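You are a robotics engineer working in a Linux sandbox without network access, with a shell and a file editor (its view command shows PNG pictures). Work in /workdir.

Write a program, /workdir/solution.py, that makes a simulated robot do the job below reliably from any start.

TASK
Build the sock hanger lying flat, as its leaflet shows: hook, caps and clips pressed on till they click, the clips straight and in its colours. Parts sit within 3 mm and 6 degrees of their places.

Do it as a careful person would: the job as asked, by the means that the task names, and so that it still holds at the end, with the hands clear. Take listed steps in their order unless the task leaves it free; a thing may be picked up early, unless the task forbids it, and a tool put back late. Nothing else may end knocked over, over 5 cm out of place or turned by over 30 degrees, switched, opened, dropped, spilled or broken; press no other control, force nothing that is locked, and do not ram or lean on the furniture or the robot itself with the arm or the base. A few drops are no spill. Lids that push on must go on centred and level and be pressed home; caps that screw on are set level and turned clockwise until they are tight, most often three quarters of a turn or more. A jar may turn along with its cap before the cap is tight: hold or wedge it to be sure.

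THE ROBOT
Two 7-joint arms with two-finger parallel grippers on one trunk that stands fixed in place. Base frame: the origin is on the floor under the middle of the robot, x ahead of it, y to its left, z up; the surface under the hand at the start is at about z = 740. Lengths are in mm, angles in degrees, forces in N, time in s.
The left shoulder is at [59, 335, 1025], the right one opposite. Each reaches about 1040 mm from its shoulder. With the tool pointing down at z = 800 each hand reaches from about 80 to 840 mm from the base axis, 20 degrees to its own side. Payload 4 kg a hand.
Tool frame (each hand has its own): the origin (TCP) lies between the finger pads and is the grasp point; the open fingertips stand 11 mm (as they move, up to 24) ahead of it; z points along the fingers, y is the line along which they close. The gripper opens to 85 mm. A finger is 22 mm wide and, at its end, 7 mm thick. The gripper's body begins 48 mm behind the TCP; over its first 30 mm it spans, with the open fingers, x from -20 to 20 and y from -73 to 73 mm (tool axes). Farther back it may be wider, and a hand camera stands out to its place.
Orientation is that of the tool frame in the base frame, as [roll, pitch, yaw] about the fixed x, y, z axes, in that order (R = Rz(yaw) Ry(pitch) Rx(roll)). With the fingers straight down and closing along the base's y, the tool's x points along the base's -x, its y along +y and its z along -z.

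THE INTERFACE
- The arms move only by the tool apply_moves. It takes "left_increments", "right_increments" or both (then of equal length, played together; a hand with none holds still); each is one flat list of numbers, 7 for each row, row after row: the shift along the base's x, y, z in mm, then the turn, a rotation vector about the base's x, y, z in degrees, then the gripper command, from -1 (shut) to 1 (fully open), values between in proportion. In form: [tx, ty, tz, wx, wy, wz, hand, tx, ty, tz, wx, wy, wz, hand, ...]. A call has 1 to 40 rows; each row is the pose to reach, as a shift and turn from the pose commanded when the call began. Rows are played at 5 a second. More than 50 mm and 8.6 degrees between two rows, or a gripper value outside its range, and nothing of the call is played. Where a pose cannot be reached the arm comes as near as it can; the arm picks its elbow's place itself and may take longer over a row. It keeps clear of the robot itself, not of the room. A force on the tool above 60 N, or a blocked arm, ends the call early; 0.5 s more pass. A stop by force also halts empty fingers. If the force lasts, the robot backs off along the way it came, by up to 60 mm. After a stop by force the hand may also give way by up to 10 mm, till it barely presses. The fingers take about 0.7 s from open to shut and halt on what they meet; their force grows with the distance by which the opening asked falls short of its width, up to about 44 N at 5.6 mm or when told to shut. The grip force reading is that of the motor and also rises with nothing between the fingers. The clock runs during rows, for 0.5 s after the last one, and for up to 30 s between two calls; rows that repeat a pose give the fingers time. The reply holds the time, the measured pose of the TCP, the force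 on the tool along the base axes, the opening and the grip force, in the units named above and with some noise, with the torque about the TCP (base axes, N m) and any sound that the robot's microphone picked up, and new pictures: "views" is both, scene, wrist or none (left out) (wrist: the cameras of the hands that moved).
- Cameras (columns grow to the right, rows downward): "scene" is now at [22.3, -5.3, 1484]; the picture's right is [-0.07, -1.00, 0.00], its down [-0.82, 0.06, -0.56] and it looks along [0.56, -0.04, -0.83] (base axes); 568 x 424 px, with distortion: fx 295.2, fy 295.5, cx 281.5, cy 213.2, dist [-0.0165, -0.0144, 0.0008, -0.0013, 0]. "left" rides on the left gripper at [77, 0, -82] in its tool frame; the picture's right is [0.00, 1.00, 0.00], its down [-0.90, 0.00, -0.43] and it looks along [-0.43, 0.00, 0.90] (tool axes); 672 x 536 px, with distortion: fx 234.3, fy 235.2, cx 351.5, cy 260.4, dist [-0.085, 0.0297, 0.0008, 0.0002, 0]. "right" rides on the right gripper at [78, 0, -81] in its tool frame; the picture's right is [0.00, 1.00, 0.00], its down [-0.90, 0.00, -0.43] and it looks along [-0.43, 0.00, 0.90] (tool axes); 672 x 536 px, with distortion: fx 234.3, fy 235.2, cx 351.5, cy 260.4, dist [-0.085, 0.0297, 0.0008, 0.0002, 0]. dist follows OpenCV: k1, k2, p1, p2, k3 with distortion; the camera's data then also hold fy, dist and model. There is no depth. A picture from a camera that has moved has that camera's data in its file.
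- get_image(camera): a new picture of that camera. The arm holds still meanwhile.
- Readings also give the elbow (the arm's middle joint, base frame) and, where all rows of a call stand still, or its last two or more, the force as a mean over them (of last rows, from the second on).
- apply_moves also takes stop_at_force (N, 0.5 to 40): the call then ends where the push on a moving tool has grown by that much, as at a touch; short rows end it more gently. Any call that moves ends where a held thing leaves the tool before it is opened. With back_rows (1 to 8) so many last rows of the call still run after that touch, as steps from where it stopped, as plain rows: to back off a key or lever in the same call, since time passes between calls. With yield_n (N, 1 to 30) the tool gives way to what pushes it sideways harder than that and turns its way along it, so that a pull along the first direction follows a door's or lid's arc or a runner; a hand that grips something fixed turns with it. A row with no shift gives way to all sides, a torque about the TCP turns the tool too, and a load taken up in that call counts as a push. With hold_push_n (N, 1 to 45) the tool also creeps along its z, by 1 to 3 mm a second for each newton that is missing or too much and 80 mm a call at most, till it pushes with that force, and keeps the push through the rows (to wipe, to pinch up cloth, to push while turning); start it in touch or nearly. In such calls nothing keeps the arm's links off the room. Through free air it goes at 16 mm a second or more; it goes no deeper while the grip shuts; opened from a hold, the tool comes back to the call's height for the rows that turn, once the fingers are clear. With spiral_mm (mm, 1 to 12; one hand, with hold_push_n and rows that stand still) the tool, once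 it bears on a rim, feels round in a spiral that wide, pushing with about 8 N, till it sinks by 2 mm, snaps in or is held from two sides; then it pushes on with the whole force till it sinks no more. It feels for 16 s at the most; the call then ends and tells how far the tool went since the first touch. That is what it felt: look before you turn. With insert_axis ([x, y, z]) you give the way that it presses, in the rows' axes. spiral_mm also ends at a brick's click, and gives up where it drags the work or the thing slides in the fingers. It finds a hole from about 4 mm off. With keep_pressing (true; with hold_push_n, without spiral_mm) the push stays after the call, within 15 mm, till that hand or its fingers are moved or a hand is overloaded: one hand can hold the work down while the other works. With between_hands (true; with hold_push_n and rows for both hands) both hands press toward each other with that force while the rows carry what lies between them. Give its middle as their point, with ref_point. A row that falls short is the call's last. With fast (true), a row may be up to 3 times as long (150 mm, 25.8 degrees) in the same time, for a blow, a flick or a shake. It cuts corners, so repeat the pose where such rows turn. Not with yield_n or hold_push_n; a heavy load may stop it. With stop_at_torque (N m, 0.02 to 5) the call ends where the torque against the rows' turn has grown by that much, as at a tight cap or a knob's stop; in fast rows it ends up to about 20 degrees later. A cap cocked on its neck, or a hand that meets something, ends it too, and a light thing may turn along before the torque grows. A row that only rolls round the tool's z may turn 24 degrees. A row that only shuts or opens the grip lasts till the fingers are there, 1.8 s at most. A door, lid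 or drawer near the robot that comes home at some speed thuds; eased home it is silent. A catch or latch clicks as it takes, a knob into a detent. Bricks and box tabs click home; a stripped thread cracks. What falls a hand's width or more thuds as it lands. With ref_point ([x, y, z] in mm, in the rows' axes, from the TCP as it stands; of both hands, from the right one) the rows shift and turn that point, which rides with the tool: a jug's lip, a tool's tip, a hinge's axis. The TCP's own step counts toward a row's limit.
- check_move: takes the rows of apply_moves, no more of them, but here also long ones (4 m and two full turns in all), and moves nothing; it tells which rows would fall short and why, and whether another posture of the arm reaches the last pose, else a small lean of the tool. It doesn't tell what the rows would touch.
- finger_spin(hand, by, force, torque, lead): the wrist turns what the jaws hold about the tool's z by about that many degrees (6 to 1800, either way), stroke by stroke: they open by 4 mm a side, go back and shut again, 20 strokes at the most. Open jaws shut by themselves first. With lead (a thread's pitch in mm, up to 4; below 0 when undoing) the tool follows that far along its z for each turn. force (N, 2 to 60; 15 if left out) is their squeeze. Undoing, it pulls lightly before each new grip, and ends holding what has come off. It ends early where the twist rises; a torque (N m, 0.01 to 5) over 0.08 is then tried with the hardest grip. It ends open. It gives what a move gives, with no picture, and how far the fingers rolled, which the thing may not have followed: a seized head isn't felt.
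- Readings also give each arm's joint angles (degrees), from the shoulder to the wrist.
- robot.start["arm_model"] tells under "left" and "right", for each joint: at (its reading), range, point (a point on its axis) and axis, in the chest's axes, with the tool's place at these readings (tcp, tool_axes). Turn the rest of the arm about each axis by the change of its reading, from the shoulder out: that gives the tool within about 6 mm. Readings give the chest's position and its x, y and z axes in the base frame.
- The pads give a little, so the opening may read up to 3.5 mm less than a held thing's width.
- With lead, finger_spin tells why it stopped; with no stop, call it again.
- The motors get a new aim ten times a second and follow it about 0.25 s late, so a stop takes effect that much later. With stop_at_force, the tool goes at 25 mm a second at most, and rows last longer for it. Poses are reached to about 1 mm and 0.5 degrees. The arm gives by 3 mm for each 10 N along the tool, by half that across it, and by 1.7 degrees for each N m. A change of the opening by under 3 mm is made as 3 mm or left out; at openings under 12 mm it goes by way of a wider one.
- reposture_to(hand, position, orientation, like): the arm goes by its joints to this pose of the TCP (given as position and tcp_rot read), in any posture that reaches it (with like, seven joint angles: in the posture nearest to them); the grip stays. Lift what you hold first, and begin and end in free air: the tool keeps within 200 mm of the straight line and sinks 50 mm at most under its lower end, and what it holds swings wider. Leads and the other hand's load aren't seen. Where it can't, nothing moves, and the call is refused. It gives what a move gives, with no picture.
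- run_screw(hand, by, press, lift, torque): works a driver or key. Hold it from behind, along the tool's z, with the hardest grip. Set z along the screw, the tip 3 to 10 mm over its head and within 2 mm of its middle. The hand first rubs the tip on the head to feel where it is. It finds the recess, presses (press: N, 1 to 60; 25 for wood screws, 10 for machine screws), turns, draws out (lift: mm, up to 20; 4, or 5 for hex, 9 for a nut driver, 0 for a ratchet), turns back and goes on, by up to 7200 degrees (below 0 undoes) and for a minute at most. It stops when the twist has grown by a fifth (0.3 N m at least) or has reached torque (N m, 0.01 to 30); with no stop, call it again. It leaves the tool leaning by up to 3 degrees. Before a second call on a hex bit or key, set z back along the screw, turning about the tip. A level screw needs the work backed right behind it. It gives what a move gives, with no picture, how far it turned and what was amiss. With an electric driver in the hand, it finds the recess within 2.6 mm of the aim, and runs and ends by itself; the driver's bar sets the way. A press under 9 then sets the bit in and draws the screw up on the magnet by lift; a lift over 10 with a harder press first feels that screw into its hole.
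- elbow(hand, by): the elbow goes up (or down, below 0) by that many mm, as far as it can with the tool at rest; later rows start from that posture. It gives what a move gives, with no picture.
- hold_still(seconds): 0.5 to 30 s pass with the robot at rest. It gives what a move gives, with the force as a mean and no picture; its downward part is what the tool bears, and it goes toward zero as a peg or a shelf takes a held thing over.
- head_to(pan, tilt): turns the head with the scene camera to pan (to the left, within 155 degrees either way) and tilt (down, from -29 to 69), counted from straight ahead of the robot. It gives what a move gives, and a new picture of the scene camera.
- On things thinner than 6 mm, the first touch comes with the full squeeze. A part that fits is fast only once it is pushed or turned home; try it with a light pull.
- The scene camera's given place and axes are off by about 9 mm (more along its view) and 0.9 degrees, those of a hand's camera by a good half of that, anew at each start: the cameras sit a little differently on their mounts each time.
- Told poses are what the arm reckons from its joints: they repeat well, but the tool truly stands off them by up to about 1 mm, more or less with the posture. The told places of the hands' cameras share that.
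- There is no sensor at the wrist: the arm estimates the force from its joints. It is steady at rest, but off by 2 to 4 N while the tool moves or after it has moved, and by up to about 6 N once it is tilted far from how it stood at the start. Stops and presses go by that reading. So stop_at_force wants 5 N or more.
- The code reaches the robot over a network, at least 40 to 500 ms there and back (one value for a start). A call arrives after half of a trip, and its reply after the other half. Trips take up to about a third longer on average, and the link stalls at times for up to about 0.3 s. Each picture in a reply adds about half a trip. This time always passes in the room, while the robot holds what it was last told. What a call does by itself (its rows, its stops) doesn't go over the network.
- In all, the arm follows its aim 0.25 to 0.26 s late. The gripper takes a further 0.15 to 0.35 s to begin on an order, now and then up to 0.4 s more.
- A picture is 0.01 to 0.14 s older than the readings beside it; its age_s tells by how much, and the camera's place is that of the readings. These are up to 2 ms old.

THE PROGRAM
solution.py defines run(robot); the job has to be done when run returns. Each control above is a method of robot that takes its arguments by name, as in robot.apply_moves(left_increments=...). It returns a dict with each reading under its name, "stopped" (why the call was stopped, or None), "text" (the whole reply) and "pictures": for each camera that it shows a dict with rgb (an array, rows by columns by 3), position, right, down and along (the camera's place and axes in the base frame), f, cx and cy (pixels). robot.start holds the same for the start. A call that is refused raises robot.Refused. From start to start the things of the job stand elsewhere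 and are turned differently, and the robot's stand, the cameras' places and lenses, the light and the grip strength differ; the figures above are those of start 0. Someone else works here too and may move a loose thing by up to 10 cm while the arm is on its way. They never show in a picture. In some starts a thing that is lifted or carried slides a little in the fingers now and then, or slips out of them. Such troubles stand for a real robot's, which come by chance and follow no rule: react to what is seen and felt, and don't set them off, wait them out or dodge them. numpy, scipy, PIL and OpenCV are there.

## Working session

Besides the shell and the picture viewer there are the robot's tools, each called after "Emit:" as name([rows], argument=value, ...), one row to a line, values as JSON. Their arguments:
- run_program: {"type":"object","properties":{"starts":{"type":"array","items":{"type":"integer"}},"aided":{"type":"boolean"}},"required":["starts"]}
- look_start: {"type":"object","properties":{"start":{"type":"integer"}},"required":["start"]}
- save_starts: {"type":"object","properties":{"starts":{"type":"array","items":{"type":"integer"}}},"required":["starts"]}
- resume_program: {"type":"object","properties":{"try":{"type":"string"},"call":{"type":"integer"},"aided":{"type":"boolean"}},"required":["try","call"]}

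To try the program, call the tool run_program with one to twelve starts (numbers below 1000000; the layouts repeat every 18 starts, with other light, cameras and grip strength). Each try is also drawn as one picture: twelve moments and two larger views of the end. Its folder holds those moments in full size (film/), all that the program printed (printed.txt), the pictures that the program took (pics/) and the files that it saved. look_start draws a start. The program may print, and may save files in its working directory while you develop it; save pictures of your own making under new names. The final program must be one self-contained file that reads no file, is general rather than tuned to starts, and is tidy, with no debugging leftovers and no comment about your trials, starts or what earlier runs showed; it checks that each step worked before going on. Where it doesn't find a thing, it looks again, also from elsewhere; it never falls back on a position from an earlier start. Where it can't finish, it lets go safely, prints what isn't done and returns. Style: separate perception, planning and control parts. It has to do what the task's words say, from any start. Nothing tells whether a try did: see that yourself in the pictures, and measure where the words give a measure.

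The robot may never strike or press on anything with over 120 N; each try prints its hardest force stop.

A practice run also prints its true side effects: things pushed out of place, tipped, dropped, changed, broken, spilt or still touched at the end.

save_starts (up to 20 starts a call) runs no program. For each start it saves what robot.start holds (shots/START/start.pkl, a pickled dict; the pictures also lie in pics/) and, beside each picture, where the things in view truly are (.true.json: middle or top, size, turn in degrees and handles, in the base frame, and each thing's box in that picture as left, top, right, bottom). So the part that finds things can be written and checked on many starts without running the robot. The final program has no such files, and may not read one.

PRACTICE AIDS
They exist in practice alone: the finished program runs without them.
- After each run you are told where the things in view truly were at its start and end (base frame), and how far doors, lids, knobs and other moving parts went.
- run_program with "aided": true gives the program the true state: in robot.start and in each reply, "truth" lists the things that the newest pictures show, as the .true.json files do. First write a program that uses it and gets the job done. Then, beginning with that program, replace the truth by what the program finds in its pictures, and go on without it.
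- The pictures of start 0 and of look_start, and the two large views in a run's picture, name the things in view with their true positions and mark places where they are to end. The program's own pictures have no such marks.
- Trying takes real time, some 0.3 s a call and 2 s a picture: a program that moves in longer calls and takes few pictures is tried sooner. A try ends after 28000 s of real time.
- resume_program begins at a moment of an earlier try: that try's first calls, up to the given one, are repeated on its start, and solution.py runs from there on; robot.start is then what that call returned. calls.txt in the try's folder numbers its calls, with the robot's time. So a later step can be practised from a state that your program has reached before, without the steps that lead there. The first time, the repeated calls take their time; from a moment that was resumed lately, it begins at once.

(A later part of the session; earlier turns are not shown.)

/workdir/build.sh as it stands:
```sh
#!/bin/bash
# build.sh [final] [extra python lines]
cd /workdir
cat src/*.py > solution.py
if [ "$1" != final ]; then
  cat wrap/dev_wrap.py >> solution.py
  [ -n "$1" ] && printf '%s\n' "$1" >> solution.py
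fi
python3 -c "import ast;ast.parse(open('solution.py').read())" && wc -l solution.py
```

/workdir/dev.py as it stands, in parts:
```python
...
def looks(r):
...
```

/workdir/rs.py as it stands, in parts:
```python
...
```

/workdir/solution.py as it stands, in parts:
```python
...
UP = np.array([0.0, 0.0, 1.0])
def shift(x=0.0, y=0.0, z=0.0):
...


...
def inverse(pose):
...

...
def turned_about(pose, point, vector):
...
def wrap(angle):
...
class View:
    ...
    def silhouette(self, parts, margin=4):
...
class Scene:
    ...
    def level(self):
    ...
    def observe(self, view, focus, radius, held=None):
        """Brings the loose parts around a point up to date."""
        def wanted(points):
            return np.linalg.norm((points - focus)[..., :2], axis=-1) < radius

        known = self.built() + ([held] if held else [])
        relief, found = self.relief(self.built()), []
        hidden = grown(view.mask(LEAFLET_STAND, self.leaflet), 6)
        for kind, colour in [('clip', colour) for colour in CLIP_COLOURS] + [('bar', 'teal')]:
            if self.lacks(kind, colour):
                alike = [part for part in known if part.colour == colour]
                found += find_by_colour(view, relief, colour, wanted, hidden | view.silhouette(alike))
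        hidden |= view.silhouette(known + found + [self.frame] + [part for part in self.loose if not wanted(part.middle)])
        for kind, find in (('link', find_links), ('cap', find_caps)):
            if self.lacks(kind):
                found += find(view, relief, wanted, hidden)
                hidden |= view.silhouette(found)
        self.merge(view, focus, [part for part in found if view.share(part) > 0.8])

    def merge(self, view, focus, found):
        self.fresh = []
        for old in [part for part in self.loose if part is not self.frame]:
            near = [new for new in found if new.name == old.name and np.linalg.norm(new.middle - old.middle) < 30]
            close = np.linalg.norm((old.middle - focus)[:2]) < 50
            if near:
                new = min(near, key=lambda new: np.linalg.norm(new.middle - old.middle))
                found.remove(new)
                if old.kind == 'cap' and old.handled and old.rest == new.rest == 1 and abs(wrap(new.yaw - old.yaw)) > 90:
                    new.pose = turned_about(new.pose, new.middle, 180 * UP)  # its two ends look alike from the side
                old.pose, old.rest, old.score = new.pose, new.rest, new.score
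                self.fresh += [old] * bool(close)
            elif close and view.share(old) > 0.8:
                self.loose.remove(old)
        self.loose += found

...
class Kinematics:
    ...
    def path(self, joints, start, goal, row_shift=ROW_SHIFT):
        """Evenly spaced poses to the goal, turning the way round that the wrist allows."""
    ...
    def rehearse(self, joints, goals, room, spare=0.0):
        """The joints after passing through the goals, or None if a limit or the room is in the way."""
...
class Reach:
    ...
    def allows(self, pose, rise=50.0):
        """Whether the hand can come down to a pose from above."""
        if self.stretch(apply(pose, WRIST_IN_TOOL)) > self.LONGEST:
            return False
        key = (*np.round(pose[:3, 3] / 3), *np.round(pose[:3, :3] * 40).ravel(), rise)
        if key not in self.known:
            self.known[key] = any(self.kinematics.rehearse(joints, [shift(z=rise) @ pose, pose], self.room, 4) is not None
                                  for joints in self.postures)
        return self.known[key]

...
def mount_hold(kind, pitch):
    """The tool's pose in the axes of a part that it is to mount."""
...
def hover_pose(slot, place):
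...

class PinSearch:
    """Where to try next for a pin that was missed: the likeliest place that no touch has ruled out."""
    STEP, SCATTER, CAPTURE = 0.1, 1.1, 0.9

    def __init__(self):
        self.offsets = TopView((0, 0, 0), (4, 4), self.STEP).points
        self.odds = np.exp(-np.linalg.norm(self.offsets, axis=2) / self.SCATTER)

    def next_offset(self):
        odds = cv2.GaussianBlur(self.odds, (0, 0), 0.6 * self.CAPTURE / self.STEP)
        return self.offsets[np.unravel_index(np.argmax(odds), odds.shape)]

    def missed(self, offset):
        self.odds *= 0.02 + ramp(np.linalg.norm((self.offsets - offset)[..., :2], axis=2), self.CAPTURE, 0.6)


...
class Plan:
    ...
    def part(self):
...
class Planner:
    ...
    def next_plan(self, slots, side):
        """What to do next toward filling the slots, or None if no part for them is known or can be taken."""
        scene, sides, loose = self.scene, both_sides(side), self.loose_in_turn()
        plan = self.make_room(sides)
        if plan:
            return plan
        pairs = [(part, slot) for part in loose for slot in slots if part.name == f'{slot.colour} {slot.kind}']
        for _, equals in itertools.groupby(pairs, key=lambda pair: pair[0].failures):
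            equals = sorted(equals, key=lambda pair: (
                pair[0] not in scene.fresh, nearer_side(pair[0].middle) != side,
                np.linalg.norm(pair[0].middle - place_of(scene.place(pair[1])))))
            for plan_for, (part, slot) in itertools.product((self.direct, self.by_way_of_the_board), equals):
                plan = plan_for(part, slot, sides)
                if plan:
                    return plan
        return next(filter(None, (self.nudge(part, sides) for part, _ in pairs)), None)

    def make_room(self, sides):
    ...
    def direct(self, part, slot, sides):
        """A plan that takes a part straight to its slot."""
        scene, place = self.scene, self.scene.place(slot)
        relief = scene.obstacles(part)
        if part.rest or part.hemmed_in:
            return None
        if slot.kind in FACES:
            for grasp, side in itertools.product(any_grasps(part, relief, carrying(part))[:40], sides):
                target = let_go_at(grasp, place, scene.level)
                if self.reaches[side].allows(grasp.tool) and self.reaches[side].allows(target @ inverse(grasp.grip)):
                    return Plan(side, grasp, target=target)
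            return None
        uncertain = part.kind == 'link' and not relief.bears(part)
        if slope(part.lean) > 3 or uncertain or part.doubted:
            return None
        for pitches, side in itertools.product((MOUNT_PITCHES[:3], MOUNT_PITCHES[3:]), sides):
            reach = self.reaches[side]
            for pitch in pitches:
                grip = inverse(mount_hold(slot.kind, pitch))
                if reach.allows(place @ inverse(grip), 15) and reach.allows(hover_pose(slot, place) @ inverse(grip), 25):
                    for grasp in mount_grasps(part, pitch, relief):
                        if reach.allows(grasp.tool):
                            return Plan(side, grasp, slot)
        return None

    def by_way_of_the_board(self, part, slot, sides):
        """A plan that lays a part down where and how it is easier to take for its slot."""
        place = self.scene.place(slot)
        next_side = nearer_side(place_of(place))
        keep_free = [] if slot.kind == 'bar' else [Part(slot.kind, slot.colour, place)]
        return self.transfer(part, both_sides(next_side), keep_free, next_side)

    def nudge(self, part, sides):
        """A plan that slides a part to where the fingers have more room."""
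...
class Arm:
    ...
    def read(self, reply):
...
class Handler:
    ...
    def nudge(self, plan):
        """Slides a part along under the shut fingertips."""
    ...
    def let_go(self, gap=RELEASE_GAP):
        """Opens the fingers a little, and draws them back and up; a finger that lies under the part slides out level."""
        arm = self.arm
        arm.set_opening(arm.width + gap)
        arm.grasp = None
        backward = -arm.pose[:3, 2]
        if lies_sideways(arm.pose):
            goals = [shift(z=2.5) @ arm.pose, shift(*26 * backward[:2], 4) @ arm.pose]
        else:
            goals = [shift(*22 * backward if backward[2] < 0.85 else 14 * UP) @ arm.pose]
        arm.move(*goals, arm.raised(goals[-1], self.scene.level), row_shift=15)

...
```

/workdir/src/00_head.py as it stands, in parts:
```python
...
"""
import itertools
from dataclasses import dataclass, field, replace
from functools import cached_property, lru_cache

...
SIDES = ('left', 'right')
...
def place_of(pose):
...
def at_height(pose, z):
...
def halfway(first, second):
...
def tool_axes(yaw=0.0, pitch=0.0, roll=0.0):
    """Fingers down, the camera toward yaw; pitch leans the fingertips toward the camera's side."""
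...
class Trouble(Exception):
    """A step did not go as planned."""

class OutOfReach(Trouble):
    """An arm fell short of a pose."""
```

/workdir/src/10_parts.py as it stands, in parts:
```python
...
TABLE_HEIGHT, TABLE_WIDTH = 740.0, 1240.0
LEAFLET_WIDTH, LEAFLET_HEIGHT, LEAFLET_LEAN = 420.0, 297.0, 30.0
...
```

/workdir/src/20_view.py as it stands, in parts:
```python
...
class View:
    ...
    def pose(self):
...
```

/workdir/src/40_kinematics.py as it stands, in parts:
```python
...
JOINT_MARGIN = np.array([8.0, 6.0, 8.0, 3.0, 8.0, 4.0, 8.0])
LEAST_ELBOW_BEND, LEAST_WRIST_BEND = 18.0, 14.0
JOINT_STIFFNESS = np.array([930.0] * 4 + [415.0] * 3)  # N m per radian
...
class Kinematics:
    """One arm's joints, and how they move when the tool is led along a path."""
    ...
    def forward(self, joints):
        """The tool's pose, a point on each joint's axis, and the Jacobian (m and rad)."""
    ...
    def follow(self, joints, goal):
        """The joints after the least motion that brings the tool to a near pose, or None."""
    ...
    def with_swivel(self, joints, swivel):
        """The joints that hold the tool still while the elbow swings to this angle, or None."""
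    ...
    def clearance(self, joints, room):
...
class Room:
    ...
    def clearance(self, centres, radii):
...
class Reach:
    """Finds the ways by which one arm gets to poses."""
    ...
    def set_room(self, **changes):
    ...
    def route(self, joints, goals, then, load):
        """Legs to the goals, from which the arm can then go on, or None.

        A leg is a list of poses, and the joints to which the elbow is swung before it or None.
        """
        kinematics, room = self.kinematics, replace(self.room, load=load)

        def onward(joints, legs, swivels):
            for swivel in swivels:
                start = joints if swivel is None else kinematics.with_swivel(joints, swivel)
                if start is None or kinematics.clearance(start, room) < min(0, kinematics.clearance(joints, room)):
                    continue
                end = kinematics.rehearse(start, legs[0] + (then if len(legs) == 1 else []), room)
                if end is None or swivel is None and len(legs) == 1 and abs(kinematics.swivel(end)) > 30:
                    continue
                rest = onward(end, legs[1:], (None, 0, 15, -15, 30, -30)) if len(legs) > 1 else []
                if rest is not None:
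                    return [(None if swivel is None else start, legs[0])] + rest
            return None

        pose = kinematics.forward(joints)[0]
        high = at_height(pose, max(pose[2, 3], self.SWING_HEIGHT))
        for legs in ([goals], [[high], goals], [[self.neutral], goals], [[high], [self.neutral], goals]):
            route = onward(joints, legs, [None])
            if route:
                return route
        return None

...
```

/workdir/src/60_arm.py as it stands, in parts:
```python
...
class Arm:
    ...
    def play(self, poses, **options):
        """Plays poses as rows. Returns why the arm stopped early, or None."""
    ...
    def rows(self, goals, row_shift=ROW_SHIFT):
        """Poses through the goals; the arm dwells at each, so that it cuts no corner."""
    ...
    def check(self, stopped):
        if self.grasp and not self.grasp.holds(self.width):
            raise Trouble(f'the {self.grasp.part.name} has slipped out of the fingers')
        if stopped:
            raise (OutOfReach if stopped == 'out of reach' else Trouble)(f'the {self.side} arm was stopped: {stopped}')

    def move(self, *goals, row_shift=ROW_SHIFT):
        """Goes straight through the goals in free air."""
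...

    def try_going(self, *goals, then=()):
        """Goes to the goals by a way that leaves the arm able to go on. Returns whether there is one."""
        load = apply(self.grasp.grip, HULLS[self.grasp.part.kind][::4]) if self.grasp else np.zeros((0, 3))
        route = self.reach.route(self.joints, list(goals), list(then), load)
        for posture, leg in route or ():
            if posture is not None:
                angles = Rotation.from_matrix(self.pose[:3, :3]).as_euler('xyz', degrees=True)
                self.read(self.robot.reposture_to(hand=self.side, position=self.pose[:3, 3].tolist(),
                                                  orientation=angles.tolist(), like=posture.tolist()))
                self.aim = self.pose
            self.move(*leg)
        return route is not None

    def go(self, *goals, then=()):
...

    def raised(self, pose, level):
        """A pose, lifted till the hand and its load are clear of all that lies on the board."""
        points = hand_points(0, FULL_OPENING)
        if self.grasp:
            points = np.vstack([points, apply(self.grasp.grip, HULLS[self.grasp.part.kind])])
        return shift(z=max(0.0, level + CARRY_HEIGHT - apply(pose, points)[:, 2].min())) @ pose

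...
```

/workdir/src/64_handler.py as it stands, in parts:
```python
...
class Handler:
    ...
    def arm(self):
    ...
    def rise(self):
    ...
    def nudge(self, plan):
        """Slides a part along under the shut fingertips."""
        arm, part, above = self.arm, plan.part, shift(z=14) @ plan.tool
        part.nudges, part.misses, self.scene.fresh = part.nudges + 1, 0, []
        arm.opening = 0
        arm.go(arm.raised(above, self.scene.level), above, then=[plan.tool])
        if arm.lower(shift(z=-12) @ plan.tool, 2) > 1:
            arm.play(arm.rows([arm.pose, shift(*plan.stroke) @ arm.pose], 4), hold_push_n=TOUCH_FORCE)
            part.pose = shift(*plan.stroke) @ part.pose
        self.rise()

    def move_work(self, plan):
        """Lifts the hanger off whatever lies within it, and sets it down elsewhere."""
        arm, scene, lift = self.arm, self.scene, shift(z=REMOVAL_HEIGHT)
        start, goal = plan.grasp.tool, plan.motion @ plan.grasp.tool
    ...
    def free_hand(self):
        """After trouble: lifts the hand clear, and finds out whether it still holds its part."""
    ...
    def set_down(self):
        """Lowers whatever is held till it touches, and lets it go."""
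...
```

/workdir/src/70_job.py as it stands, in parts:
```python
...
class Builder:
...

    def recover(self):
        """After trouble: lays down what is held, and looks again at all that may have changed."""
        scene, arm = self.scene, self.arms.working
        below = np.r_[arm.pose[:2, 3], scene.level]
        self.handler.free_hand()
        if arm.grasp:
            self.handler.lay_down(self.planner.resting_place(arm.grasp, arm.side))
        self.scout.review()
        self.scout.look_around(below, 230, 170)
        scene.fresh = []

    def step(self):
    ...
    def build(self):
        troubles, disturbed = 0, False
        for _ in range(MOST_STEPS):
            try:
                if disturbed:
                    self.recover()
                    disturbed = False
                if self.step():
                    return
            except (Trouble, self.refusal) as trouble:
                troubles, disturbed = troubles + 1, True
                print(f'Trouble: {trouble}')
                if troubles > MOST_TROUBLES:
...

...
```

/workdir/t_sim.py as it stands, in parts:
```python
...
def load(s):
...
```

```bash
cd /workdir && python3 - <<'E'
import sys; sys.path.insert(0,'/workdir'); from ed import *
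sub(S,"""        hidden |= view.silhouette(known + found + [self.frame] + [part for part in self.loose if not wanted(part.middle)])
""","""        outside = [part for part in self.loose if not wanted(part.middle)]
        hidden |= view.silhouette([*known, *found, *outside, self.frame])
""")
sub(S,"""                if old.kind == 'cap' and old.handled and old.rest == new.rest == 1 and abs(wrap(new.yaw - old.yaw)) > 90:
                    new.pose = turned_about(new.pose, new.middle, 180 * UP)  # its two ends look alike from the side
""","""                laid_on_side = old.kind == 'cap' and old.handled and old.rest == new.rest == 1
                if laid_on_side and abs(wrap(new.yaw - old.yaw)) > 90:  # its two ends look alike from the side
                    new.pose = turned_about(new.pose, new.middle, 180 * UP)
""")
sub(KIN,"""            self.known[key] = any(self.kinematics.rehearse(joints, [shift(z=rise) @ pose, pose], self.room, 4) is not None
                                  for joints in self.postures)
""","""            way = [shift(z=rise) @ pose, pose]
            ends = (self.kinematics.rehearse(joints, way, self.room, 4) for joints in self.postures)
            self.known[key] = any(end is not None for end in ends)
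""")
sub(P,"""                grip = inverse(mount_hold(slot.kind, pitch))
                if reach.allows(place @ inverse(grip), 15) and reach.allows(hover_pose(slot, place) @ inverse(grip), 25):
""","""                hold = mount_hold(slot.kind, pitch)
                if reach.allows(place @ hold, 15) and reach.allows(hover_pose(slot, place) @ hold, 25):
""")
sub(H,'"""Opens the fingers a little, and draws them back and up; a finger that lies under the part slides out level."""','"""Opens the fingers a little, and draws them back and up; one that lies under the part slides out level."""')
sub(P,"""            for plan_for, (part, slot) in itertools.product((self.direct, self.by_way_of_the_board), equals):
                plan = plan_for(part, slot, sides)
                if plan:
                    return plan
        return next(filter(None, (self.nudge(part, sides) for part, _ in pairs)), None)
""","""            plan = (first_of(self.direct(part, slot, sides) for part, slot in equals)
                    or first_of(self.by_way_of_the_board(part, slot) for part, slot in equals))
            if plan:
                return plan
        return first_of(self.nudge(part, sides) for part, _ in pairs)
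""")
sub(P,"def by_way_of_the_board(self, part, slot, sides):","def by_way_of_the_board(self, part, slot):")
sub(P,"""class PinSearch:
""","""def first_of(plans):
    return next(filter(None, plans), None)


class PinSearch:
""")
# find_held belongs to the parts section
s=open(S).read(); i=s.index('\n\n# ====='); open(FIND,'a').write(s[:i]); open(S,'w').write(s[i:])
E
./build.sh final; grep -n -B4 -A3 "^def find_held" solution.py;  grep -n -B5 -A3 "^# Perception: what is known" solution.py; python3 t_sim.py '[0,3]'; ./build.sh 'MOST_TROUBLES = 14; MOST_STEPS = 160'
```

```text
2712 solution.py
976-        scores[np.linalg.norm(grid.points - grid.points[index], axis=2) < 16] = 0
977-    return caps
978-
979-
980:def find_held(view, part):
981-    """A part as it really lies between the fingers, given how it should."""
982-    pivot = view.tool @ shift(z=finger_reach(view.width) - 4)
983-    target, best = (view, SHAPES[part.kind], part.colour, None), None
991-            break
992-    return best
993-
994-
995-# ======================================================================================
996:# Perception: what is known of the scene
997-# ======================================================================================
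998-
999-class Scene:
0 done 27 plans 8 transfers 5 switches 4s
3 done 29 plans 10 transfers 4 switches 4s
2814 solution.py
```

Emit:
run_program(starts=[69,70,71,72,73,74])

```text
start 69: the program ran to its end; ended at 1048 s after 568 calls; force stops 0; side effects: none; picture: runs/040_start69/film.png
truly, at the start (base frame, mm): white hanger frame middle [548.0, -13.0, 760.0], turned -86.0 degrees; teal hanger bar middle [420.0, -38.0, 760.0], turned -90.0 degrees; grey hanger link middle [749.0, 365.0, 752.0], turned 64.0 degrees; grey hanger link middle [669.0, -450.0, 755.0], turned -151.0 degrees; teal hanger hook middle [663.0, -277.0, 756.0], turned -134.0 degrees; black press cap middle [666.0, -9.0, 755.0], turned 121.0 degrees; black press cap middle [716.0, 171.0, 755.0], turned 76.0 degrees; black press cap middle [715.0, -74.0, 755.0], turned -86.0 degrees; black press cap middle [753.0, -103.0, 746.0], turned 145.0 degrees; red hanger clip middle [529.0, 401.0, 756.0], turned 11.0 degrees; yellow hanger clip middle [405.0, -336.0, 756.0], turned 84.0 degrees; blue hanger clip middle [423.0, 166.0, 756.0], turned -107.0 degrees; blue hanger clip middle [520.0, -343.0, 756.0], turned -90.0 degrees; yellow hanger clip middle [413.0, -455.0, 756.0], turned 72.0 degrees; red hanger clip middle [569.0, 196.0, 756.0], turned 112.0 degrees; blue hanger clip middle [467.0, -260.0, 756.0], turned -60.0 degrees
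truly, at the end (base frame, mm): white hanger frame middle [621.0, -42.0, 760.0], turned -91.0 degrees; teal hanger bar middle [505.0, -39.0, 761.0], turned -91.0 degrees; grey hanger link middle [550.0, 109.0, 766.0], turned -91.0 degrees; grey hanger link middle [546.0, -191.0, 766.0], turned -91.0 degrees; teal hanger hook middle [679.0, -43.0, 756.0], turned -91.0 degrees; black press cap middle [593.0, -192.0, 770.0], turned 120.0 degrees; black press cap middle [598.0, 108.0, 770.0], turned 75.0 degrees; black press cap middle [502.0, 111.0, 770.0], turned -56.0 degrees; black press cap middle [498.0, -189.0, 770.0], turned 173.0 degrees; red hanger clip middle [560.0, -156.0, 756.0], turned -91.0 degrees; yellow hanger clip middle [561.0, -110.0, 756.0], turned -91.0 degrees; blue hanger clip middle [562.0, -18.0, 756.0], turned -90.0 degrees; blue hanger clip middle [464.0, -154.0, 756.0], turned -91.0 degrees; yellow hanger clip middle [466.0, -62.0, 756.0], turned -91.0 degrees; red hanger clip middle [564.0, 73.0, 756.0], turned -90.0 degrees; blue hanger clip middle [561.0, -64.0, 756.0], turned -91.0 degrees
Trouble: the work has moved
The sock hanger is built.

start 70: the program ran to its end; ended at 1014 s after 614 calls; force stops 0; side effects: none; picture: runs/040_start70/film.png
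truly, at the start (base frame, mm): white hanger frame middle [711.0, -111.0, 760.0], turned -90.0 degrees; teal hanger bar middle [525.0, -112.0, 760.0], turned -90.0 degrees; grey hanger link middle [819.0, 221.0, 755.0], turned -30.0 degrees; grey hanger link middle [820.0, -526.0, 755.0], turned -89.0 degrees; teal hanger hook middle [787.0, -348.0, 756.0], turned 105.0 degrees; black press cap middle [843.0, 75.0, 746.0], turned 121.0 degrees; black press cap middle [784.0, 325.0, 755.0], turned -142.0 degrees; black press cap middle [861.0, -203.0, 746.0], turned -158.0 degrees; black press cap middle [777.0, -268.0, 755.0], turned 90.0 degrees; red hanger clip middle [515.0, 240.0, 756.0], turned 119.0 degrees; yellow hanger clip middle [464.0, -193.0, 749.0], turned -82.0 degrees; blue hanger clip middle [627.0, 245.0, 756.0], turned -5.0 degrees; blue hanger clip middle [588.0, -549.0, 757.0], turned -6.0 degrees; yellow hanger clip middle [520.0, -508.0, 756.0], turned 117.0 degrees; red hanger clip middle [614.0, -15.0, 756.0], turned -176.0 degrees; blue hanger clip middle [578.0, -191.0, 756.0], turned 21.0 degrees
truly, at the end (base frame, mm): white hanger frame middle [720.0, -113.0, 760.0], turned -89.0 degrees; teal hanger bar middle [603.0, -115.0, 761.0], turned -90.0 degrees; grey hanger link middle [645.0, 37.0, 766.0], turned -89.0 degrees; grey hanger link middle [648.0, -263.0, 766.0], turned -89.0 degrees; teal hanger hook middle [778.0, -112.0, 756.0], turned -89.0 degrees; black press cap middle [693.0, 37.0, 770.0], turned 122.0 degrees; black press cap middle [597.0, 35.0, 770.0], turned -140.0 degrees; black press cap middle [599.0, -265.0, 770.0], turned -157.0 degrees; black press cap middle [696.0, -263.0, 770.0], turned 91.0 degrees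; red hanger clip middle [564.0, -46.0, 756.0], turned -90.0 degrees; yellow hanger clip middle [564.0, -138.0, 756.0], turned -90.0 degrees; blue hanger clip middle [660.0, -91.0, 756.0], turned -89.0 degrees; blue hanger clip middle [565.0, -229.0, 756.0], turned -90.0 degrees; yellow hanger clip middle [660.0, -44.0, 756.0], turned -89.0 degrees; red hanger clip middle [659.0, 2.0, 756.0], turned -90.0 degrees; blue hanger clip middle [661.0, -137.0, 756.0], turned -89.0 degrees
Trouble: the fingers missed the red clip
The sock hanger is built.

start 71: the program ran to its end; ended at 1147 s after 581 calls; force stops 0; side effects: none; picture: runs/040_start71/film.png
truly, at the start (base frame, mm): white hanger frame middle [665.0, 35.0, 760.0], turned -90.0 degrees; teal hanger bar middle [497.0, 11.0, 760.0], turned -105.0 degrees; grey hanger link middle [806.0, 415.0, 753.0], turned -106.0 degrees; grey hanger link middle [898.0, -227.0, 746.0], turned -121.0 degrees; teal hanger hook middle [725.0, -382.0, 756.0], turned 91.0 degrees; black press cap middle [769.0, 259.0, 755.0], turned -116.0 degrees; black press cap middle [804.0, 337.0, 746.0], turned -173.0 degrees; black press cap middle [707.0, -196.0, 755.0], turned -119.0 degrees; black press cap middle [799.0, -57.0, 746.0], turned -121.0 degrees; red hanger clip middle [497.0, 290.0, 756.0], turned 169.0 degrees; yellow hanger clip middle [475.0, -248.0, 756.0], turned -101.0 degrees; blue hanger clip middle [593.0, 173.0, 756.0], turned -163.0 degrees; blue hanger clip middle [580.0, -404.0, 756.0], turned 155.0 degrees; yellow hanger clip middle [419.0, -348.0, 749.0], turned -101.0 degrees; red hanger clip middle [597.0, 333.0, 756.0], turned 164.0 degrees; blue hanger clip middle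 [597.0, -20.0, 756.0], turned 17.0 degrees
truly, at the end (base frame, mm): white hanger frame middle [676.0, 35.0, 760.0], turned -90.0 degrees; teal hanger bar middle [559.0, 35.0, 761.0], turned -91.0 degrees; grey hanger link middle [604.0, 185.0, 766.0], turned 90.0 degrees; grey hanger link middle [601.0, -115.0, 766.0], turned -91.0 degrees; teal hanger hook middle [734.0, 34.0, 756.0], turned -90.0 degrees; black press cap middle [651.0, 185.0, 770.0], turned -116.0 degrees; black press cap middle [556.0, 185.0, 770.0], turned -170.0 degrees; black press cap middle [649.0, -115.0, 770.0], turned -119.0 degrees; black press cap middle [553.0, -115.0, 770.0], turned -122.0 degrees; red hanger clip middle [616.0, -80.0, 756.0], turned -90.0 degrees; yellow hanger clip middle [520.0, 12.0, 756.0], turned -91.0 degrees; blue hanger clip middle [617.0, 58.0, 756.0], turned -90.0 degrees; blue hanger clip middle [519.0, -79.0, 756.0], turned -91.0 degrees; yellow hanger clip middle [521.0, 58.0, 756.0], turned -90.0 degrees; red hanger clip middle [617.0, 150.0, 756.0], turned -90.0 degrees; blue hanger clip middle [616.0, 12.0, 756.0], turned -91.0 degrees
The sock hanger is built.

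start 72: the program ran to its end; ended at 1066 s after 607 calls; force stops 0; side effects: none; picture: runs/040_start72/film.png
truly, at the start (base frame, mm): white hanger frame middle [515.0, -15.0, 760.0], turned -90.0 degrees; teal hanger bar middle [329.0, -15.0, 760.0], turned -90.0 degrees; grey hanger link middle [610.0, 408.0, 755.0], turned -35.0 degrees; grey hanger link middle [555.0, -405.0, 755.0], turned -90.0 degrees; teal hanger hook middle [631.0, -113.0, 756.0], turned -53.0 degrees; black press cap middle [505.0, 447.0, 746.0], turned 147.0 degrees; black press cap middle [661.0, 118.0, 746.0], turned -161.0 degrees; black press cap middle [606.0, -205.0, 755.0], turned 31.0 degrees; black press cap middle [738.0, -378.0, 746.0], turned 84.0 degrees; red hanger clip middle [416.0, 39.0, 756.0], turned 10.0 degrees; yellow hanger clip middle [262.0, -233.0, 749.0], turned -78.0 degrees; blue hanger clip middle [425.0, 160.0, 756.0], turned -135.0 degrees; blue hanger clip middle [387.0, -307.0, 756.0], turned 175.0 degrees; yellow hanger clip middle [490.0, -242.0, 756.0], turned -25.0 degrees; red hanger clip middle [430.0, 360.0, 756.0], turned -90.0 degrees; blue hanger clip middle [301.0, -347.0, 756.0], turned 85.0 degrees
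truly, at the end (base frame, mm): white hanger frame middle [523.0, -18.0, 760.0], turned -90.0 degrees; teal hanger bar middle [406.0, -15.0, 760.0], turned -90.0 degrees; grey hanger link middle [449.0, 133.0, 765.0], turned -91.0 degrees; grey hanger link middle [450.0, -167.0, 765.0], turned -91.0 degrees; black press cap middle [400.0, 134.0, 770.0], turned -134.0 degrees; black press cap middle [498.0, -168.0, 770.0], turned 60.0 degrees; black press cap middle [403.0, -166.0, 770.0], turned 84.0 degrees; red hanger clip middle [368.0, -84.0, 756.0], turned -90.0 degrees; yellow hanger clip middle [262.0, -233.0, 749.0], turned -78.0 degrees; blue hanger clip middle [368.0, -131.0, 756.0], turned -89.0 degrees; yellow hanger clip middle [464.0, -87.0, 756.0], turned -90.0 degrees; red hanger clip middle [464.0, -133.0, 756.0], turned -90.0 degrees; blue hanger clip middle [301.0, -347.0, 756.0], turned 84.0 degrees; red hanger clip middle [463.0, 97.0, 756.0], turned -90.0 degrees; yellow hanger clip middle [553.0, 189.0, 756.0], turned -90.0 degrees; red hanger clip middle [448.0, -414.0, 756.0], turned -139.0 degrees
Trouble: the fingers have no room at the frame's clip 2
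Trouble: the right arm finds no way
Trouble: the right arm finds no way
Trouble: the right arm finds no way
Trouble: the right arm finds no way
Trouble: the right arm finds no way
Trouble: the right arm finds no way
Trouble: the right arm finds no way
Trouble: the right arm finds no way
Trouble: the right arm finds no way
Trouble: the right arm finds no way
Trouble: the right arm finds no way
Trouble: the right arm finds no way
Trouble: the right arm finds no way
Trouble: the right arm finds no way
Stopped: too much went wrong
Not done: the bar's clip 1, the bar's clip 2, the bar's clip 3, the bar's clip 4

start 73: the program ran to its end; ended at 1217 s after 582 calls; force stops 0; side effects: none; picture: runs/040_start73/film.png
truly, at the start (base frame, mm): white hanger frame middle [700.0, 85.0, 760.0], turned -89.0 degrees; teal hanger bar middle [514.0, 83.0, 760.0], turned -89.0 degrees; grey hanger link middle [765.0, 479.0, 755.0], turned 98.0 degrees; grey hanger link middle [785.0, -315.0, 755.0], turned -178.0 degrees; teal hanger hook middle [778.0, -137.0, 756.0], turned -43.0 degrees; black press cap middle [873.0, 442.0, 746.0], turned 81.0 degrees; black press cap middle [774.0, 279.0, 755.0], turned -176.0 degrees; black press cap middle [739.0, -336.0, 755.0], turned 174.0 degrees; black press cap middle [840.0, -226.0, 746.0], turned -2.0 degrees; red hanger clip middle [611.0, 128.0, 756.0], turned -17.0 degrees; yellow hanger clip middle [629.0, -333.0, 756.0], turned -46.0 degrees; blue hanger clip middle [563.0, 283.0, 756.0], turned -159.0 degrees; blue hanger clip middle [523.0, -143.0, 756.0], turned 80.0 degrees; yellow hanger clip middle [671.0, -232.0, 756.0], turned 139.0 degrees; red hanger clip middle [509.0, 410.0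, 756.0], turned -40.0 degrees; blue hanger clip middle [643.0, -141.0, 756.0], turned 69.0 degrees
truly, at the end (base frame, mm): white hanger frame middle [706.0, 80.0, 760.0], turned -90.0 degrees; teal hanger bar middle [589.0, 80.0, 761.0], turned -89.0 degrees; grey hanger link middle [631.0, 229.0, 766.0], turned 91.0 degrees; grey hanger link middle [634.0, -70.0, 766.0], turned -90.0 degrees; teal hanger hook middle [764.0, 80.0, 756.0], turned -91.0 degrees; black press cap middle [582.0, 230.0, 770.0], turned 79.0 degrees; black press cap middle [679.0, 230.0, 770.0], turned -173.0 degrees; black press cap middle [586.0, -70.0, 770.0], turned 172.0 degrees; black press cap middle [682.0, -70.0, 770.0], turned -2.0 degrees; red hanger clip middle [551.0, 10.0, 756.0], turned -90.0 degrees; yellow hanger clip middle [550.0, 102.0, 756.0], turned -89.0 degrees; blue hanger clip middle [646.0, 103.0, 756.0], turned -90.0 degrees; blue hanger clip middle [552.0, -35.0, 756.0], turned -90.0 degrees; yellow hanger clip middle [647.0, 11.0, 756.0], turned -90.0 degrees; red hanger clip middle [550.0, 148.0, 756.0], turned -89.0 degrees; blue hanger clip middle [647.0, 57.0, 756.0], turned -90.0 degrees
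The sock hanger is built.

start 74: the program ran to its end; ended at 1182 s after 600 calls; force stops 0; side effects: none; picture: runs/040_start74/film.png
truly, at the start (base frame, mm): white hanger frame middle [615.0, 35.0, 760.0], turned -90.0 degrees; teal hanger bar middle [429.0, 35.0, 760.0], turned -90.0 degrees; grey hanger link middle [711.0, 188.0, 755.0], turned -14.0 degrees; grey hanger link middle [815.0, -351.0, 746.0], turned -5.0 degrees; teal hanger hook middle [629.0, -239.0, 756.0], turned 13.0 degrees; black press cap middle [641.0, 290.0, 755.0], turned 59.0 degrees; black press cap middle [607.0, 302.0, 755.0], turned -156.0 degrees; black press cap middle [672.0, -116.0, 755.0], turned -80.0 degrees; black press cap middle [758.0, -257.0, 746.0], turned -96.0 degrees; red hanger clip middle [439.0, 369.0, 756.0], turned 169.0 degrees; yellow hanger clip middle [396.0, -184.0, 756.0], turned 110.0 degrees; blue hanger clip middle [436.0, 258.0, 756.0], turned -98.0 degrees; blue hanger clip middle [504.0, -11.0, 756.0], turned 67.0 degrees; yellow hanger clip middle [564.0, -408.0, 755.0], turned 1.0 degrees; red hanger clip middle [567.0, 484.0, 754.0], turned -129.0 degrees; blue hanger clip middle [520.0, -298.0, 756.0], turned 176.0 degrees
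truly, at the end (base frame, mm): white hanger frame middle [624.0, 40.0, 760.0], turned -89.0 degrees; teal hanger bar middle [507.0, 38.0, 761.0], turned -89.0 degrees; grey hanger link middle [548.0, 189.0, 766.0], turned -89.0 degrees; grey hanger link middle [552.0, -111.0, 766.0], turned -89.0 degrees; teal hanger hook middle [681.0, 40.0, 756.0], turned -90.0 degrees; black press cap middle [596.0, 189.0, 770.0], turned 59.0 degrees; black press cap middle [501.0, 188.0, 770.0], turned -159.0 degrees; black press cap middle [600.0, -111.0, 770.0], turned -79.0 degrees; black press cap middle [504.0, -112.0, 770.0], turned -97.0 degrees; red hanger clip middle [469.0, -31.0, 756.0], turned -89.0 degrees; yellow hanger clip middle [469.0, 14.0, 756.0], turned -89.0 degrees; blue hanger clip middle [467.0, 152.0, 756.0], turned -89.0 degrees; blue hanger clip middle [564.0, 62.0, 756.0], turned -89.0 degrees; yellow hanger clip middle [468.0, 61.0, 756.0], turned -89.0 degrees; red hanger clip middle [468.0, 106.0, 756.0], turned -89.0 degrees; blue hanger clip middle [564.0, 16.0, 756.0], turned -89.0 degrees
Trouble: the yellow clip has slipped out of the fingers
Trouble: the fingers missed the red clip
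Trouble: the part for the bar's clip 2 is held badly
The sock hanger is built.
```

```bash
cd /workdir && ./sm 040_start72 | tail -42; n=$(grep -n "finds no way" runs/040_start72/log.txt | head -1 | cut -d: -f1); ./lg 040_start72 $((n-22)) $((n+50))
```

```text
271:grey link r0 [554 -404 h0] [y0 p4 r-0] w12 o28) -> <the right link>
312:grey link r0 [608 406 h54] [y54 p8 r-0] w12 o38) -> [567 381 h-30]
335:grey link r0 [567 381 h150] [y-29 p4 r-0] w12 o28) -> <the left link>
374:black cap r0 [604 -204 h0] [y-30 p12 r-0] w16 o32) -> <the frame's right cap>
410:black cap r0 [737 -378 740 h0] [y-0 p4 r-0] w16 o32) -> <the bar's right cap>
446:black cap r2 [659 116 752 h0 t180] [y60 p50 r-0] w16 o42) -> [564 115 761 y-150 p-76 r-0]
474:black cap r1 [559 106 757 h29 t90] [y29 p-26 r-0] w16 o42) -> [591 105 757 h30 t14]
498:black cap r0 [592 103 h0] [y-0 p12 r-0] w16 o32) -> <the frame's left cap>
533:black cap r2 [506 445 752 h0 t180] [y120 p50 r-0] w16 o42) -> [589 401 761 y-120 p-76 r0]
560:black cap r1 [590 391 757 h55 t90] [y55 p-26 r-0] w16 o42) -> [579 321 757 h60 t14]
576:> straighten <the left link>
608:black cap r1 [572 305 757 h79 t90] [y79 p-26 r-0] w16 o42) -> [579 309 757 h60 t14]
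634:black cap r2 [576 312 761 h0 t180] [y60 p50 r-0] w16 o42) -> [577 305 761 y-120 p-76 r0]
663:black cap r1 [570 298 757 h54 t90] [y-125 p50 r-0] w16 o42) -> [603 213 755 h30 t14]
688:black cap r0 [595 209 h0] [y-0 p4 r-0] w16 o32) -> <the bar's left cap>
724:blue clip r0 [464 188 h-0] [y-0 p4 r-0] w18 o34) -> <the frame's clip 3>
759:red clip r0 [462 255 h-66] [y-66 p12 r-0] w18 o34) -> <the frame's clip 1>
797:yellow clip r0 [280 208 h168] [y168 p12 r-0] w18 o34) -> <the frame's clip 2>
810: !! TROUBLE the fingers have no room at the frame's clip 2 -> [585 189 h-0]
845:blue clip r0 [277 380 h160] [y160 p12 r-0] w18 o34) -> <the frame's clip 4>
880:red clip r0 [462 359 h-0] [y-0 p4 r-0] w18 o34) -> <the frame's clip 6>
916:yellow clip r0 [504 -211 h65] [y65 p12 r-0] w18 o34) -> <the frame's clip 5>
951:yellow clip r0 [608 -314 h0] [y0 p12 r-0] w18 o34) -> <the frame's clip 2>
988:blue clip r0 [384 -341 h-94] [y-94 p4 r-0] w18 o34) -> <the bar's clip 6>
1023:red clip r0 [609 -255 h-0] [y-0 p4 r-0] w18 o34) -> <the bar's clip 5>
1074:blue clip r0 [267 -344 h174] [y174 p12 r-0] w18 o34) -> <the bar's clip 1>
1082: !! TROUBLE the right arm finds no way -> [608 -350 h-0]
1087: !! TROUBLE the right arm finds no way -> [608 -350 h-0]
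1092: !! TROUBLE the right arm finds no way -> [608 -350 h-0]
1097: !! TROUBLE the right arm finds no way -> [608 -350 h-0]
1102: !! TROUBLE the right arm finds no way -> [608 -350 h-0]
1107: !! TROUBLE the right arm finds no way -> [608 -350 h-0]
1112: !! TROUBLE the right arm finds no way -> [608 -350 h-0]
1117: !! TROUBLE the right arm finds no way -> [608 -350 h-0]
1122: !! TROUBLE the right arm finds no way -> [608 -350 h-0]
1127: !! TROUBLE the right arm finds no way -> [608 -350 h-0]
1132: !! TROUBLE the right arm finds no way -> [608 -350 h-0]
1137: !! TROUBLE the right arm finds no way -> [608 -350 h-0]
1142: !! TROUBLE the right arm finds no way -> [608 -350 h-0]
1147: !! TROUBLE the right arm finds no way
1148:!! TROUBLE too much went wrong
1158:END 607 calls 1066 s; cpu 77
< next_plan Plan(right G(blue clip r0 [266.9 -346.1 h175.0] s0.85 tool[293.2 -348.4 777.4 y175.0 p12.0 r-0.0] w18.6 o34.6) -> <the bar's clip 1>) (0.1s)
#561 996s l 21 [251.7 173.4 937.7 y-92.9 p-2.7 r-0.5] F [ 1. -1. -0.] w85.2
#562 999s l 13 [250.1 400.3 1000.2 y0.1 p0.3 r0.1] F [ 0. 0. -1.] w85.2
> look_at blue clip r0 [266.9 -346.1 h175.0] s0.85 174.95
 #563 1000s r 2 [250.8 -400.2 999.6 y-0.1 p0.2 r-0.0] F [-1. 2. -1.] w85.2
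 #564 1004s r reposture_to [250.4 -400.3 1000.0 y0.0 p0.1 r0.1] F [-3. 2. 2.] w85.2
 #565 1009s r 22 [311.3 -357.3 857.3 y-163.1 p10.6 r0.1] F [-1. 2. 1.] w85.2
 #566 1010s r 4 [319.9 -350.9 838.1 y174.7 p12.2 r0.1] F [-2. 3. -0.] w85.2
 #567 picture 568_right
 observe view568 [ 308.74 -349.79 756.01] 110 (0.4s)
 fresh blue clip r0 [267.2 -344.1 h174.7] s0.84 moved [0.3 2.03 0. ]
< next_plan Plan(right G(blue clip r0 [267.2 -344.1 h174.7] s0.84 tool[293.5 -346.5 777.4 y174.7 p12.0 r-0.0] w18.6 o34.6) -> <the bar's clip 1>) (0.0s)
> pick G(blue clip r0 [267.2 -344.1 h174.7] s0.84 tool[293.5 -346.5 777.4 y174.7 p12.0 r-0.0] w18.6 o34.6)
 #568 1012s r 2 [319.4 -350.2 879.9 y174.8 p12.2 r0.1] F [-2. 2. 0.] w35.2
 #569 1016s r reposture_to [319.4 -350.2 880.1 y175.0 p12.2 r0.1] F [-1. 3. 0.] w35.2
 #570 1018s r 6 [293.4 -346.7 801.2 y174.5 p12.1 r0.1] F [-3. 2. 2.] w35.2
 #571 1020s r 7 [293.5 -346.2 777.6 y174.5 p12.1 r0.1] F [-1. 2. -0.] w35.2 s8
 #572 1021s r 1 [293.4 -346.2 777.7 y174.5 p12.1 r0.1] F [-1. 2. -0.] w18.4
 #573 1023s r 6 [293.2 -345.4 819.2 y174.5 p12.1 r0.1] F [-2. 2. -2.] w18.4
> mount <the bar's clip 1>
 !! TROUBLE the right arm finds no way
> recover
 #574 1024s r 1 [293.2 -345.5 819.1 y174.5 p12.1 r0.1] F [-2. 2. -2.] w18.4
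 #575 1025s r 2 [293.5 -345.5 820.0 y174.5 p12.1 r0.1] F [-2. 2. -2.] w18.4
 > lay_down [608.9 -350.9 h-0.0]
 !! TROUBLE the right arm finds no way
> recover
 #576 1026s r 1 [293.3 -345.5 819.9 y174.5 p12.1 r0.1] F [-2. 2. -2.] w18.4
 #577 1027s r 2 [293.4 -345.5 819.9 y174.5 p12.1 r0.1] F [-2. 2. -2.] w18.4
 > lay_down [608.9 -350.9 h-0.0]
 !! TROUBLE the right arm finds no way
> recover
 #578 1028s r 1 [293.4 -345.5 819.9 y174.5 p12.1 r0.1] F [-2. 2. -2.] w18.4
 #579 1029s r 2 [293.3 -345.5 819.9 y174.5 p12.1 r0.1] F [-2. 2. -2.] w18.4
 > lay_down [608.9 -350.9 h-0.0]
 !! TROUBLE the right arm finds no way
> recover
 #580 1030s r 1 [293.3 -345.5 819.9 y174.5 p12.1 r0.1] F [-2. 2. -2.] w18.4
 #581 1031s r 2 [293.3 -345.5 819.9 y174.5 p12.1 r0.1] F [-2. 2. -2.] w18.4
 > lay_down [608.9 -350.9 h-0.0]
 !! TROUBLE the right arm finds no way
> recover
 #582 1032s r 1 [293.4 -345.5 819.9 y174.5 p12.1 r0.1] F [-2. 2. -2.] w18.4
 #583 1033s r 2 [293.4 -345.5 819.9 y174.5 p12.1 r0.1] F [-2. 2. -2.] w18.4
 > lay_down [608.9 -350.9 h-0.0]
 !! TROUBLE the right arm finds no way
> recover
 #584 1034s r 1 [293.3 -345.5 819.9 y174.5 p12.1 r0.1] F [-2. 2. -2.] w18.4
 #585 1035s r 2 [293.4 -345.5 819.9 y174.5 p12.1 r0.1] F [-2. 2. -2.] w18.4
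 > lay_down [608.9 -350.9 h-0.0]
 !! TROUBLE the right arm finds no way
> recover
 #586 1036s r 1 [293.3 -345.5 819.9 y174.5 p12.1 r0.1] F [-2. 2. -2.] w18.4
 #587 1037s r 2 [293.4 -345.5 819.9 y174.5 p12.1 r0.1] F [-2. 2. -2.] w18.4
 > lay_down [608.9 -350.9 h-0.0]
 !! TROUBLE the right arm finds no way
> recover
 #588 1038s r 1 [293.3 -345.5 819.9 y174.5 p12.1 r0.1] F [-2. 2. -2.] w18.4
 #589 1040s r 2 [293.3 -345.5 819.9 y174.5 p12.1 r0.1] F [-2. 2. -2.] w18.4
 > lay_down [608.9 -350.9 h-0.0]
 !! TROUBLE the right arm finds no way
> recover
 #590 1041s r 1 [293.4 -345.5 819.9 y174.5 p12.1 r0.1] F [-2. 2. -2.] w18.4
 #591 1042s r 2 [293.4 -345.5 819.9 y174.5 p12.1 r0.1] F [-2. 2. -2.] w18.4
 > lay_down [608.9 -350.9 h-0.0]
 !! TROUBLE the right arm finds no way
> recover
 #592 1043s r 1 [293.3 -345.5 819.9 y174.5 p12.1 r0.1] F [-2. 2. -2.] w18.4
 #593 1044s r 2 [293.4 -345.5 819.9 y174.5 p12.1 r0.1] F [-2. 2. -2.] w18.4
 > lay_down [608.9 -350.9 h-0.0]
 !! TROUBLE the right arm finds no way
```

```bash
cd /workdir && cat > t_tmp.py <<'E'
from dev import *
L=pickle.load(open('runs/040_start72/looks.pkl','rb')); S=L['looks'][-1]['scene']; st=L['start']
R={side:Reach(Kinematics(st,side),side) for side in SIDES}
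for a,b in (SIDES,SIDES[::-1]): R[a].set_room(middle=S['board'][1,3],half_width=TABLE_WIDTH/2-10,leaflet=S['leaflet'],leaflet_width=LEAFLET_WIDTH+20)
for a,b in (SIDES,SIDES[::-1]): R[a].set_room(other_hand=place_of(R[b].parking)+[30,0,0])
r=R['right']; k=r.kinematics
np.set_printoptions(precision=0,suppress=True,linewidth=200)
T=shift(293.3,-345.5,819.9)@tool_axes(174.5,12.1)
for mid in (-90,90):
  j=r.postures[0]; p=r.neutral
  for g in (shift(400,-300,880)@tool_axes(mid,0),shift(350,-340,880)@tool_axes(mid*1.8,0),T):
    for q in k.path(np.zeros(7),p,g): j=k.follow(j,q)
    p=g
  for sw in (-30,-15,0,15,30):
    jj=k.with_swivel(j,sw); print(mid,sw,jj,k.clearance(jj,r.room), k.forward(jj)[1][3], 'route', r.route(jj,[r.neutral],[],np.zeros((0,3))) is not None)
    p=T
    for q in k.path(jj,T,at_height(T,880)): jj=k.follow(jj,q)
    print('     high',jj,k.clearance(jj,r.room))
E
python3 t_tmp.py
```

```text
-90 -30 [ -43.   35.  -53.  131.   36.   45. -223.] 40.31382466851437 [ 231. -498. 1370.] route True
     high [ -52.   28.  -63.  126.   26.   56. -214.] 52.43783533427535
-90 -15 [ -27.   27.  -30.  131.   19.   38. -203.] 116.37748438113027 [ 227. -422. 1400.] route True
     high [ -33.   18.  -35.  127.   12.   51. -196.] 132.30035998942162
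-90 0 [  -3.   24.    2.  132.   -1.   36. -180.] 190.73932991910692 [ 229. -345. 1410.] route True
     high [  -3.   15.    2.  128.   -1.   50. -180.] 192.57422400562223
-90 15 [  22.   26.   35.  133.  -22.   39. -156.] 189.11526045340025 [ 238. -263. 1400.] route True
     high [  29.   17.   41.  129.  -12.   51. -164.] 158.9545756941797
-90 30 [  38.   34.   59.  133.  -37.   47. -137.] 149.73346140692735 [ 253. -189. 1371.] route True
     high [  48.   26.   69.  129.  -25.   56. -147.] 110.12069333998505
90 -30 [-43.  36. -54. 131.  37.  46. 136.] 37.90981145784707 [ 231. -501. 1369.] route True
     high [-52.  28. -63. 126.  27.  56. 145.] 50.02056825556133
90 -15 [-28.  28. -31. 131.  20.  39. 156.] 113.28072081715186 [ 226. -426. 1399.] route True
     high [-34.  19. -37. 127.  12.  51. 164.] 129.536668319439
90 0 [ -3.  24.   2. 132.  -1.  36. 180.] 190.52565543298988 [ 229. -345. 1410.] route True
     high [ -3.  15.   2. 128.  -1.  50. 180.] 192.5639831134567
90 15 [ 22.  26.  35. 133. -21.  39. 204.] 189.9464755489426 [ 238. -265. 1400.] route True
     high [ 29.  17.  41. 129. -12.  51. 195.] 159.78581450061927
90 30 [ 38.  34.  59. 133. -37.  47. 224.] 149.74610213365418 [ 253. -188. 1371.] route True
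     high [ 48.  26.  70. 129. -25.  56. 213.] 109.92633642924801
```

```bash
cd /workdir && python3 - <<'E'
import sys; sys.path.insert(0,'/workdir'); from ed import *
sub(HEAD,'''

class OutOfReach(Trouble):
    """An arm fell short of a pose."""
''','')
sub(HEAD,"import itertools\n","import itertools\nfrom contextlib import suppress\n")
sub(A,"raise (OutOfReach if stopped == 'out of reach' else Trouble)(f","raise Trouble(f")
sub(H,"""        try:
            self.rise()
        except OutOfReach:
            arm.move(arm.raised(halfway(arm.pose, arm.reach.neutral), scene.level), row_shift=15)
""","""        with suppress(Trouble):
            self.rise()
""")
sub(A,"""            if posture is not None:
                angles = Rotation.from_matrix(self.pose[:3, :3]).as_euler('xyz', degrees=True)
                self.read(self.robot.reposture_to(hand=self.side, position=self.pose[:3, 3].tolist(),
                                                  orientation=angles.tolist(), like=posture.tolist()))
                self.aim = self.pose
""","""            if posture is not None:
                self.reposture(self.pose, posture)
""")
sub(A,"""    def try_going(self""",'''    def reposture(self, pose, joints):
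        angles = Rotation.from_matrix(pose[:3, :3]).as_euler('xyz', degrees=True)
        self.read(self.robot.reposture_to(hand=self.side, position=pose[:3, 3].tolist(), orientation=angles.tolist(),
                                          like=joints.tolist()))
        self.aim = self.pose

    def try_going(self''')
sub(A,"""    def raised(self""",'''    def untangle(self):
        """Goes to the neutral pose; from a posture that leaves no way with room to spare, by the shortest one."""
        try:
            self.go(self.reach.neutral)
        except Trouble:
            self.play(self.rows([self.reach.neutral], 15))
            self.reposture(self.reach.neutral, self.reach.postures[0])

    def raised(self''')
sub(KIN,"""        high = at_height(pose, max(pose[2, 3], self.SWING_HEIGHT))
""","""        high = at_height(pose, max(pose[2, 3], self.SWING_HEIGHT))
""")
sub(KIN,"""        pose = kinematics.forward(joints)[0]
        high =""","""        pose = kinematics.forward(np.r_[joints[:6], np.clip(joints[6], -EASY_WRIST_TURN, EASY_WRIST_TURN)])[0]
        high =""")
sub(KIN,"LEAST_ELBOW_BEND, LEAST_WRIST_BEND = 18.0, 14.0","LEAST_ELBOW_BEND, LEAST_WRIST_BEND, EASY_WRIST_TURN = 18.0, 14.0, 125.0")
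sub(J,'''    def recover(self):
        """After trouble: lays down what is held, and looks again at all that may have changed."""
''','''    def recover(self, attempt):
        """After trouble: lays down what is held, and looks again at all that may have changed."""
''')
sub(J,"""        self.handler.free_hand()
        if arm.grasp:
""","""        self.handler.free_hand()
        if attempt > 1:
            arm.untangle()
        if attempt > 3:
            self.handler.set_down()
        if arm.grasp:
""")
sub(J,"""        troubles, disturbed = 0, False
""","""        troubles, in_a_row = 0, 0
""")
sub(J,"""                if disturbed:
                    self.recover()
                    disturbed = False
""","""                if in_a_row:
                    self.recover(in_a_row)
                    in_a_row = 0
""")
sub(J,"troubles, disturbed = troubles + 1, True","troubles, in_a_row = troubles + 1, in_a_row + 1")
E
./lg 040_start72 795 812; python3 rs.py 040_start72 567 tx/short.py
```

```text
< next_plan Plan(left G(yellow clip r0 [280.2 208.9 h168.3] s0.79 tool[306.1 203.6 777.4 y168.3 p12.0 r-0.0] w18.6 o34.6) -> <the frame's clip 2>) (0.0s)
> pick G(yellow clip r0 [280.2 208.9 h168.3] s0.79 tool[306.1 203.6 777.4 y168.3 p12.0 r-0.0] w18.6 o34.6)
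 #421 754s l 2 [329.3 198.6 880.1 y168.3 p12.0 r-0.5] F [-0. 0. 0.] w34.4
 #422 758s l reposture_to [329.7 198.4 879.8 y168.2 p12.0 r-0.5] F [ 1. -0. -0.] w34.0
 #423 760s l 6 [305.3 203.5 801.6 y168.6 p12.2 r0.1] F [2. 1. 1.] w34.0
 #424 762s l 8 [306.0 203.8 778.0 y168.6 p12.1 r0.1] F [ 1. -1. 1.] w34.0 s8
 #425 764s l 1 [306.1 203.8 778.2 y168.1 p12.1 r0.1] F [ 1. -1. 2.] w18.4
 #426 765s l 6 [306.2 203.6 819.8 y168.1 p12.1 r0.1] F [ 1. -1. -1.] w18.4
> mount <the frame's clip 2>
 #427 770s l 20 [426.3 77.1 819.8 y-32.4 p11.9 r-0.1] F [ 1. -2. -0.] w18.4
 #428 772s l 8 [450.1 51.9 800.0 y-0.3 p11.8 r-0.2] F [ 1. -1. -0.] w18.4
 #429 picture 430_left
 held yellow clip r0 [474.2 51.5 770.2 h-0.9 t0.8] s0.70 moved [-2.12 -0.16 -0.44] [ 0.26 0.46 -0.82]
 track frame 0.89 [492.2 -18.2 h-0.3] moved [-0.1 -0.3 0.0 h-0.0]
 !! TROUBLE the fingers have no room at the frame's clip 2
> recover
 #430 773s l 1 [450.1 51.8 800.2 y-0.3 p11.8 r-0.2] F [ 1. -1. -0.] w18.4
2824 solution.py
```

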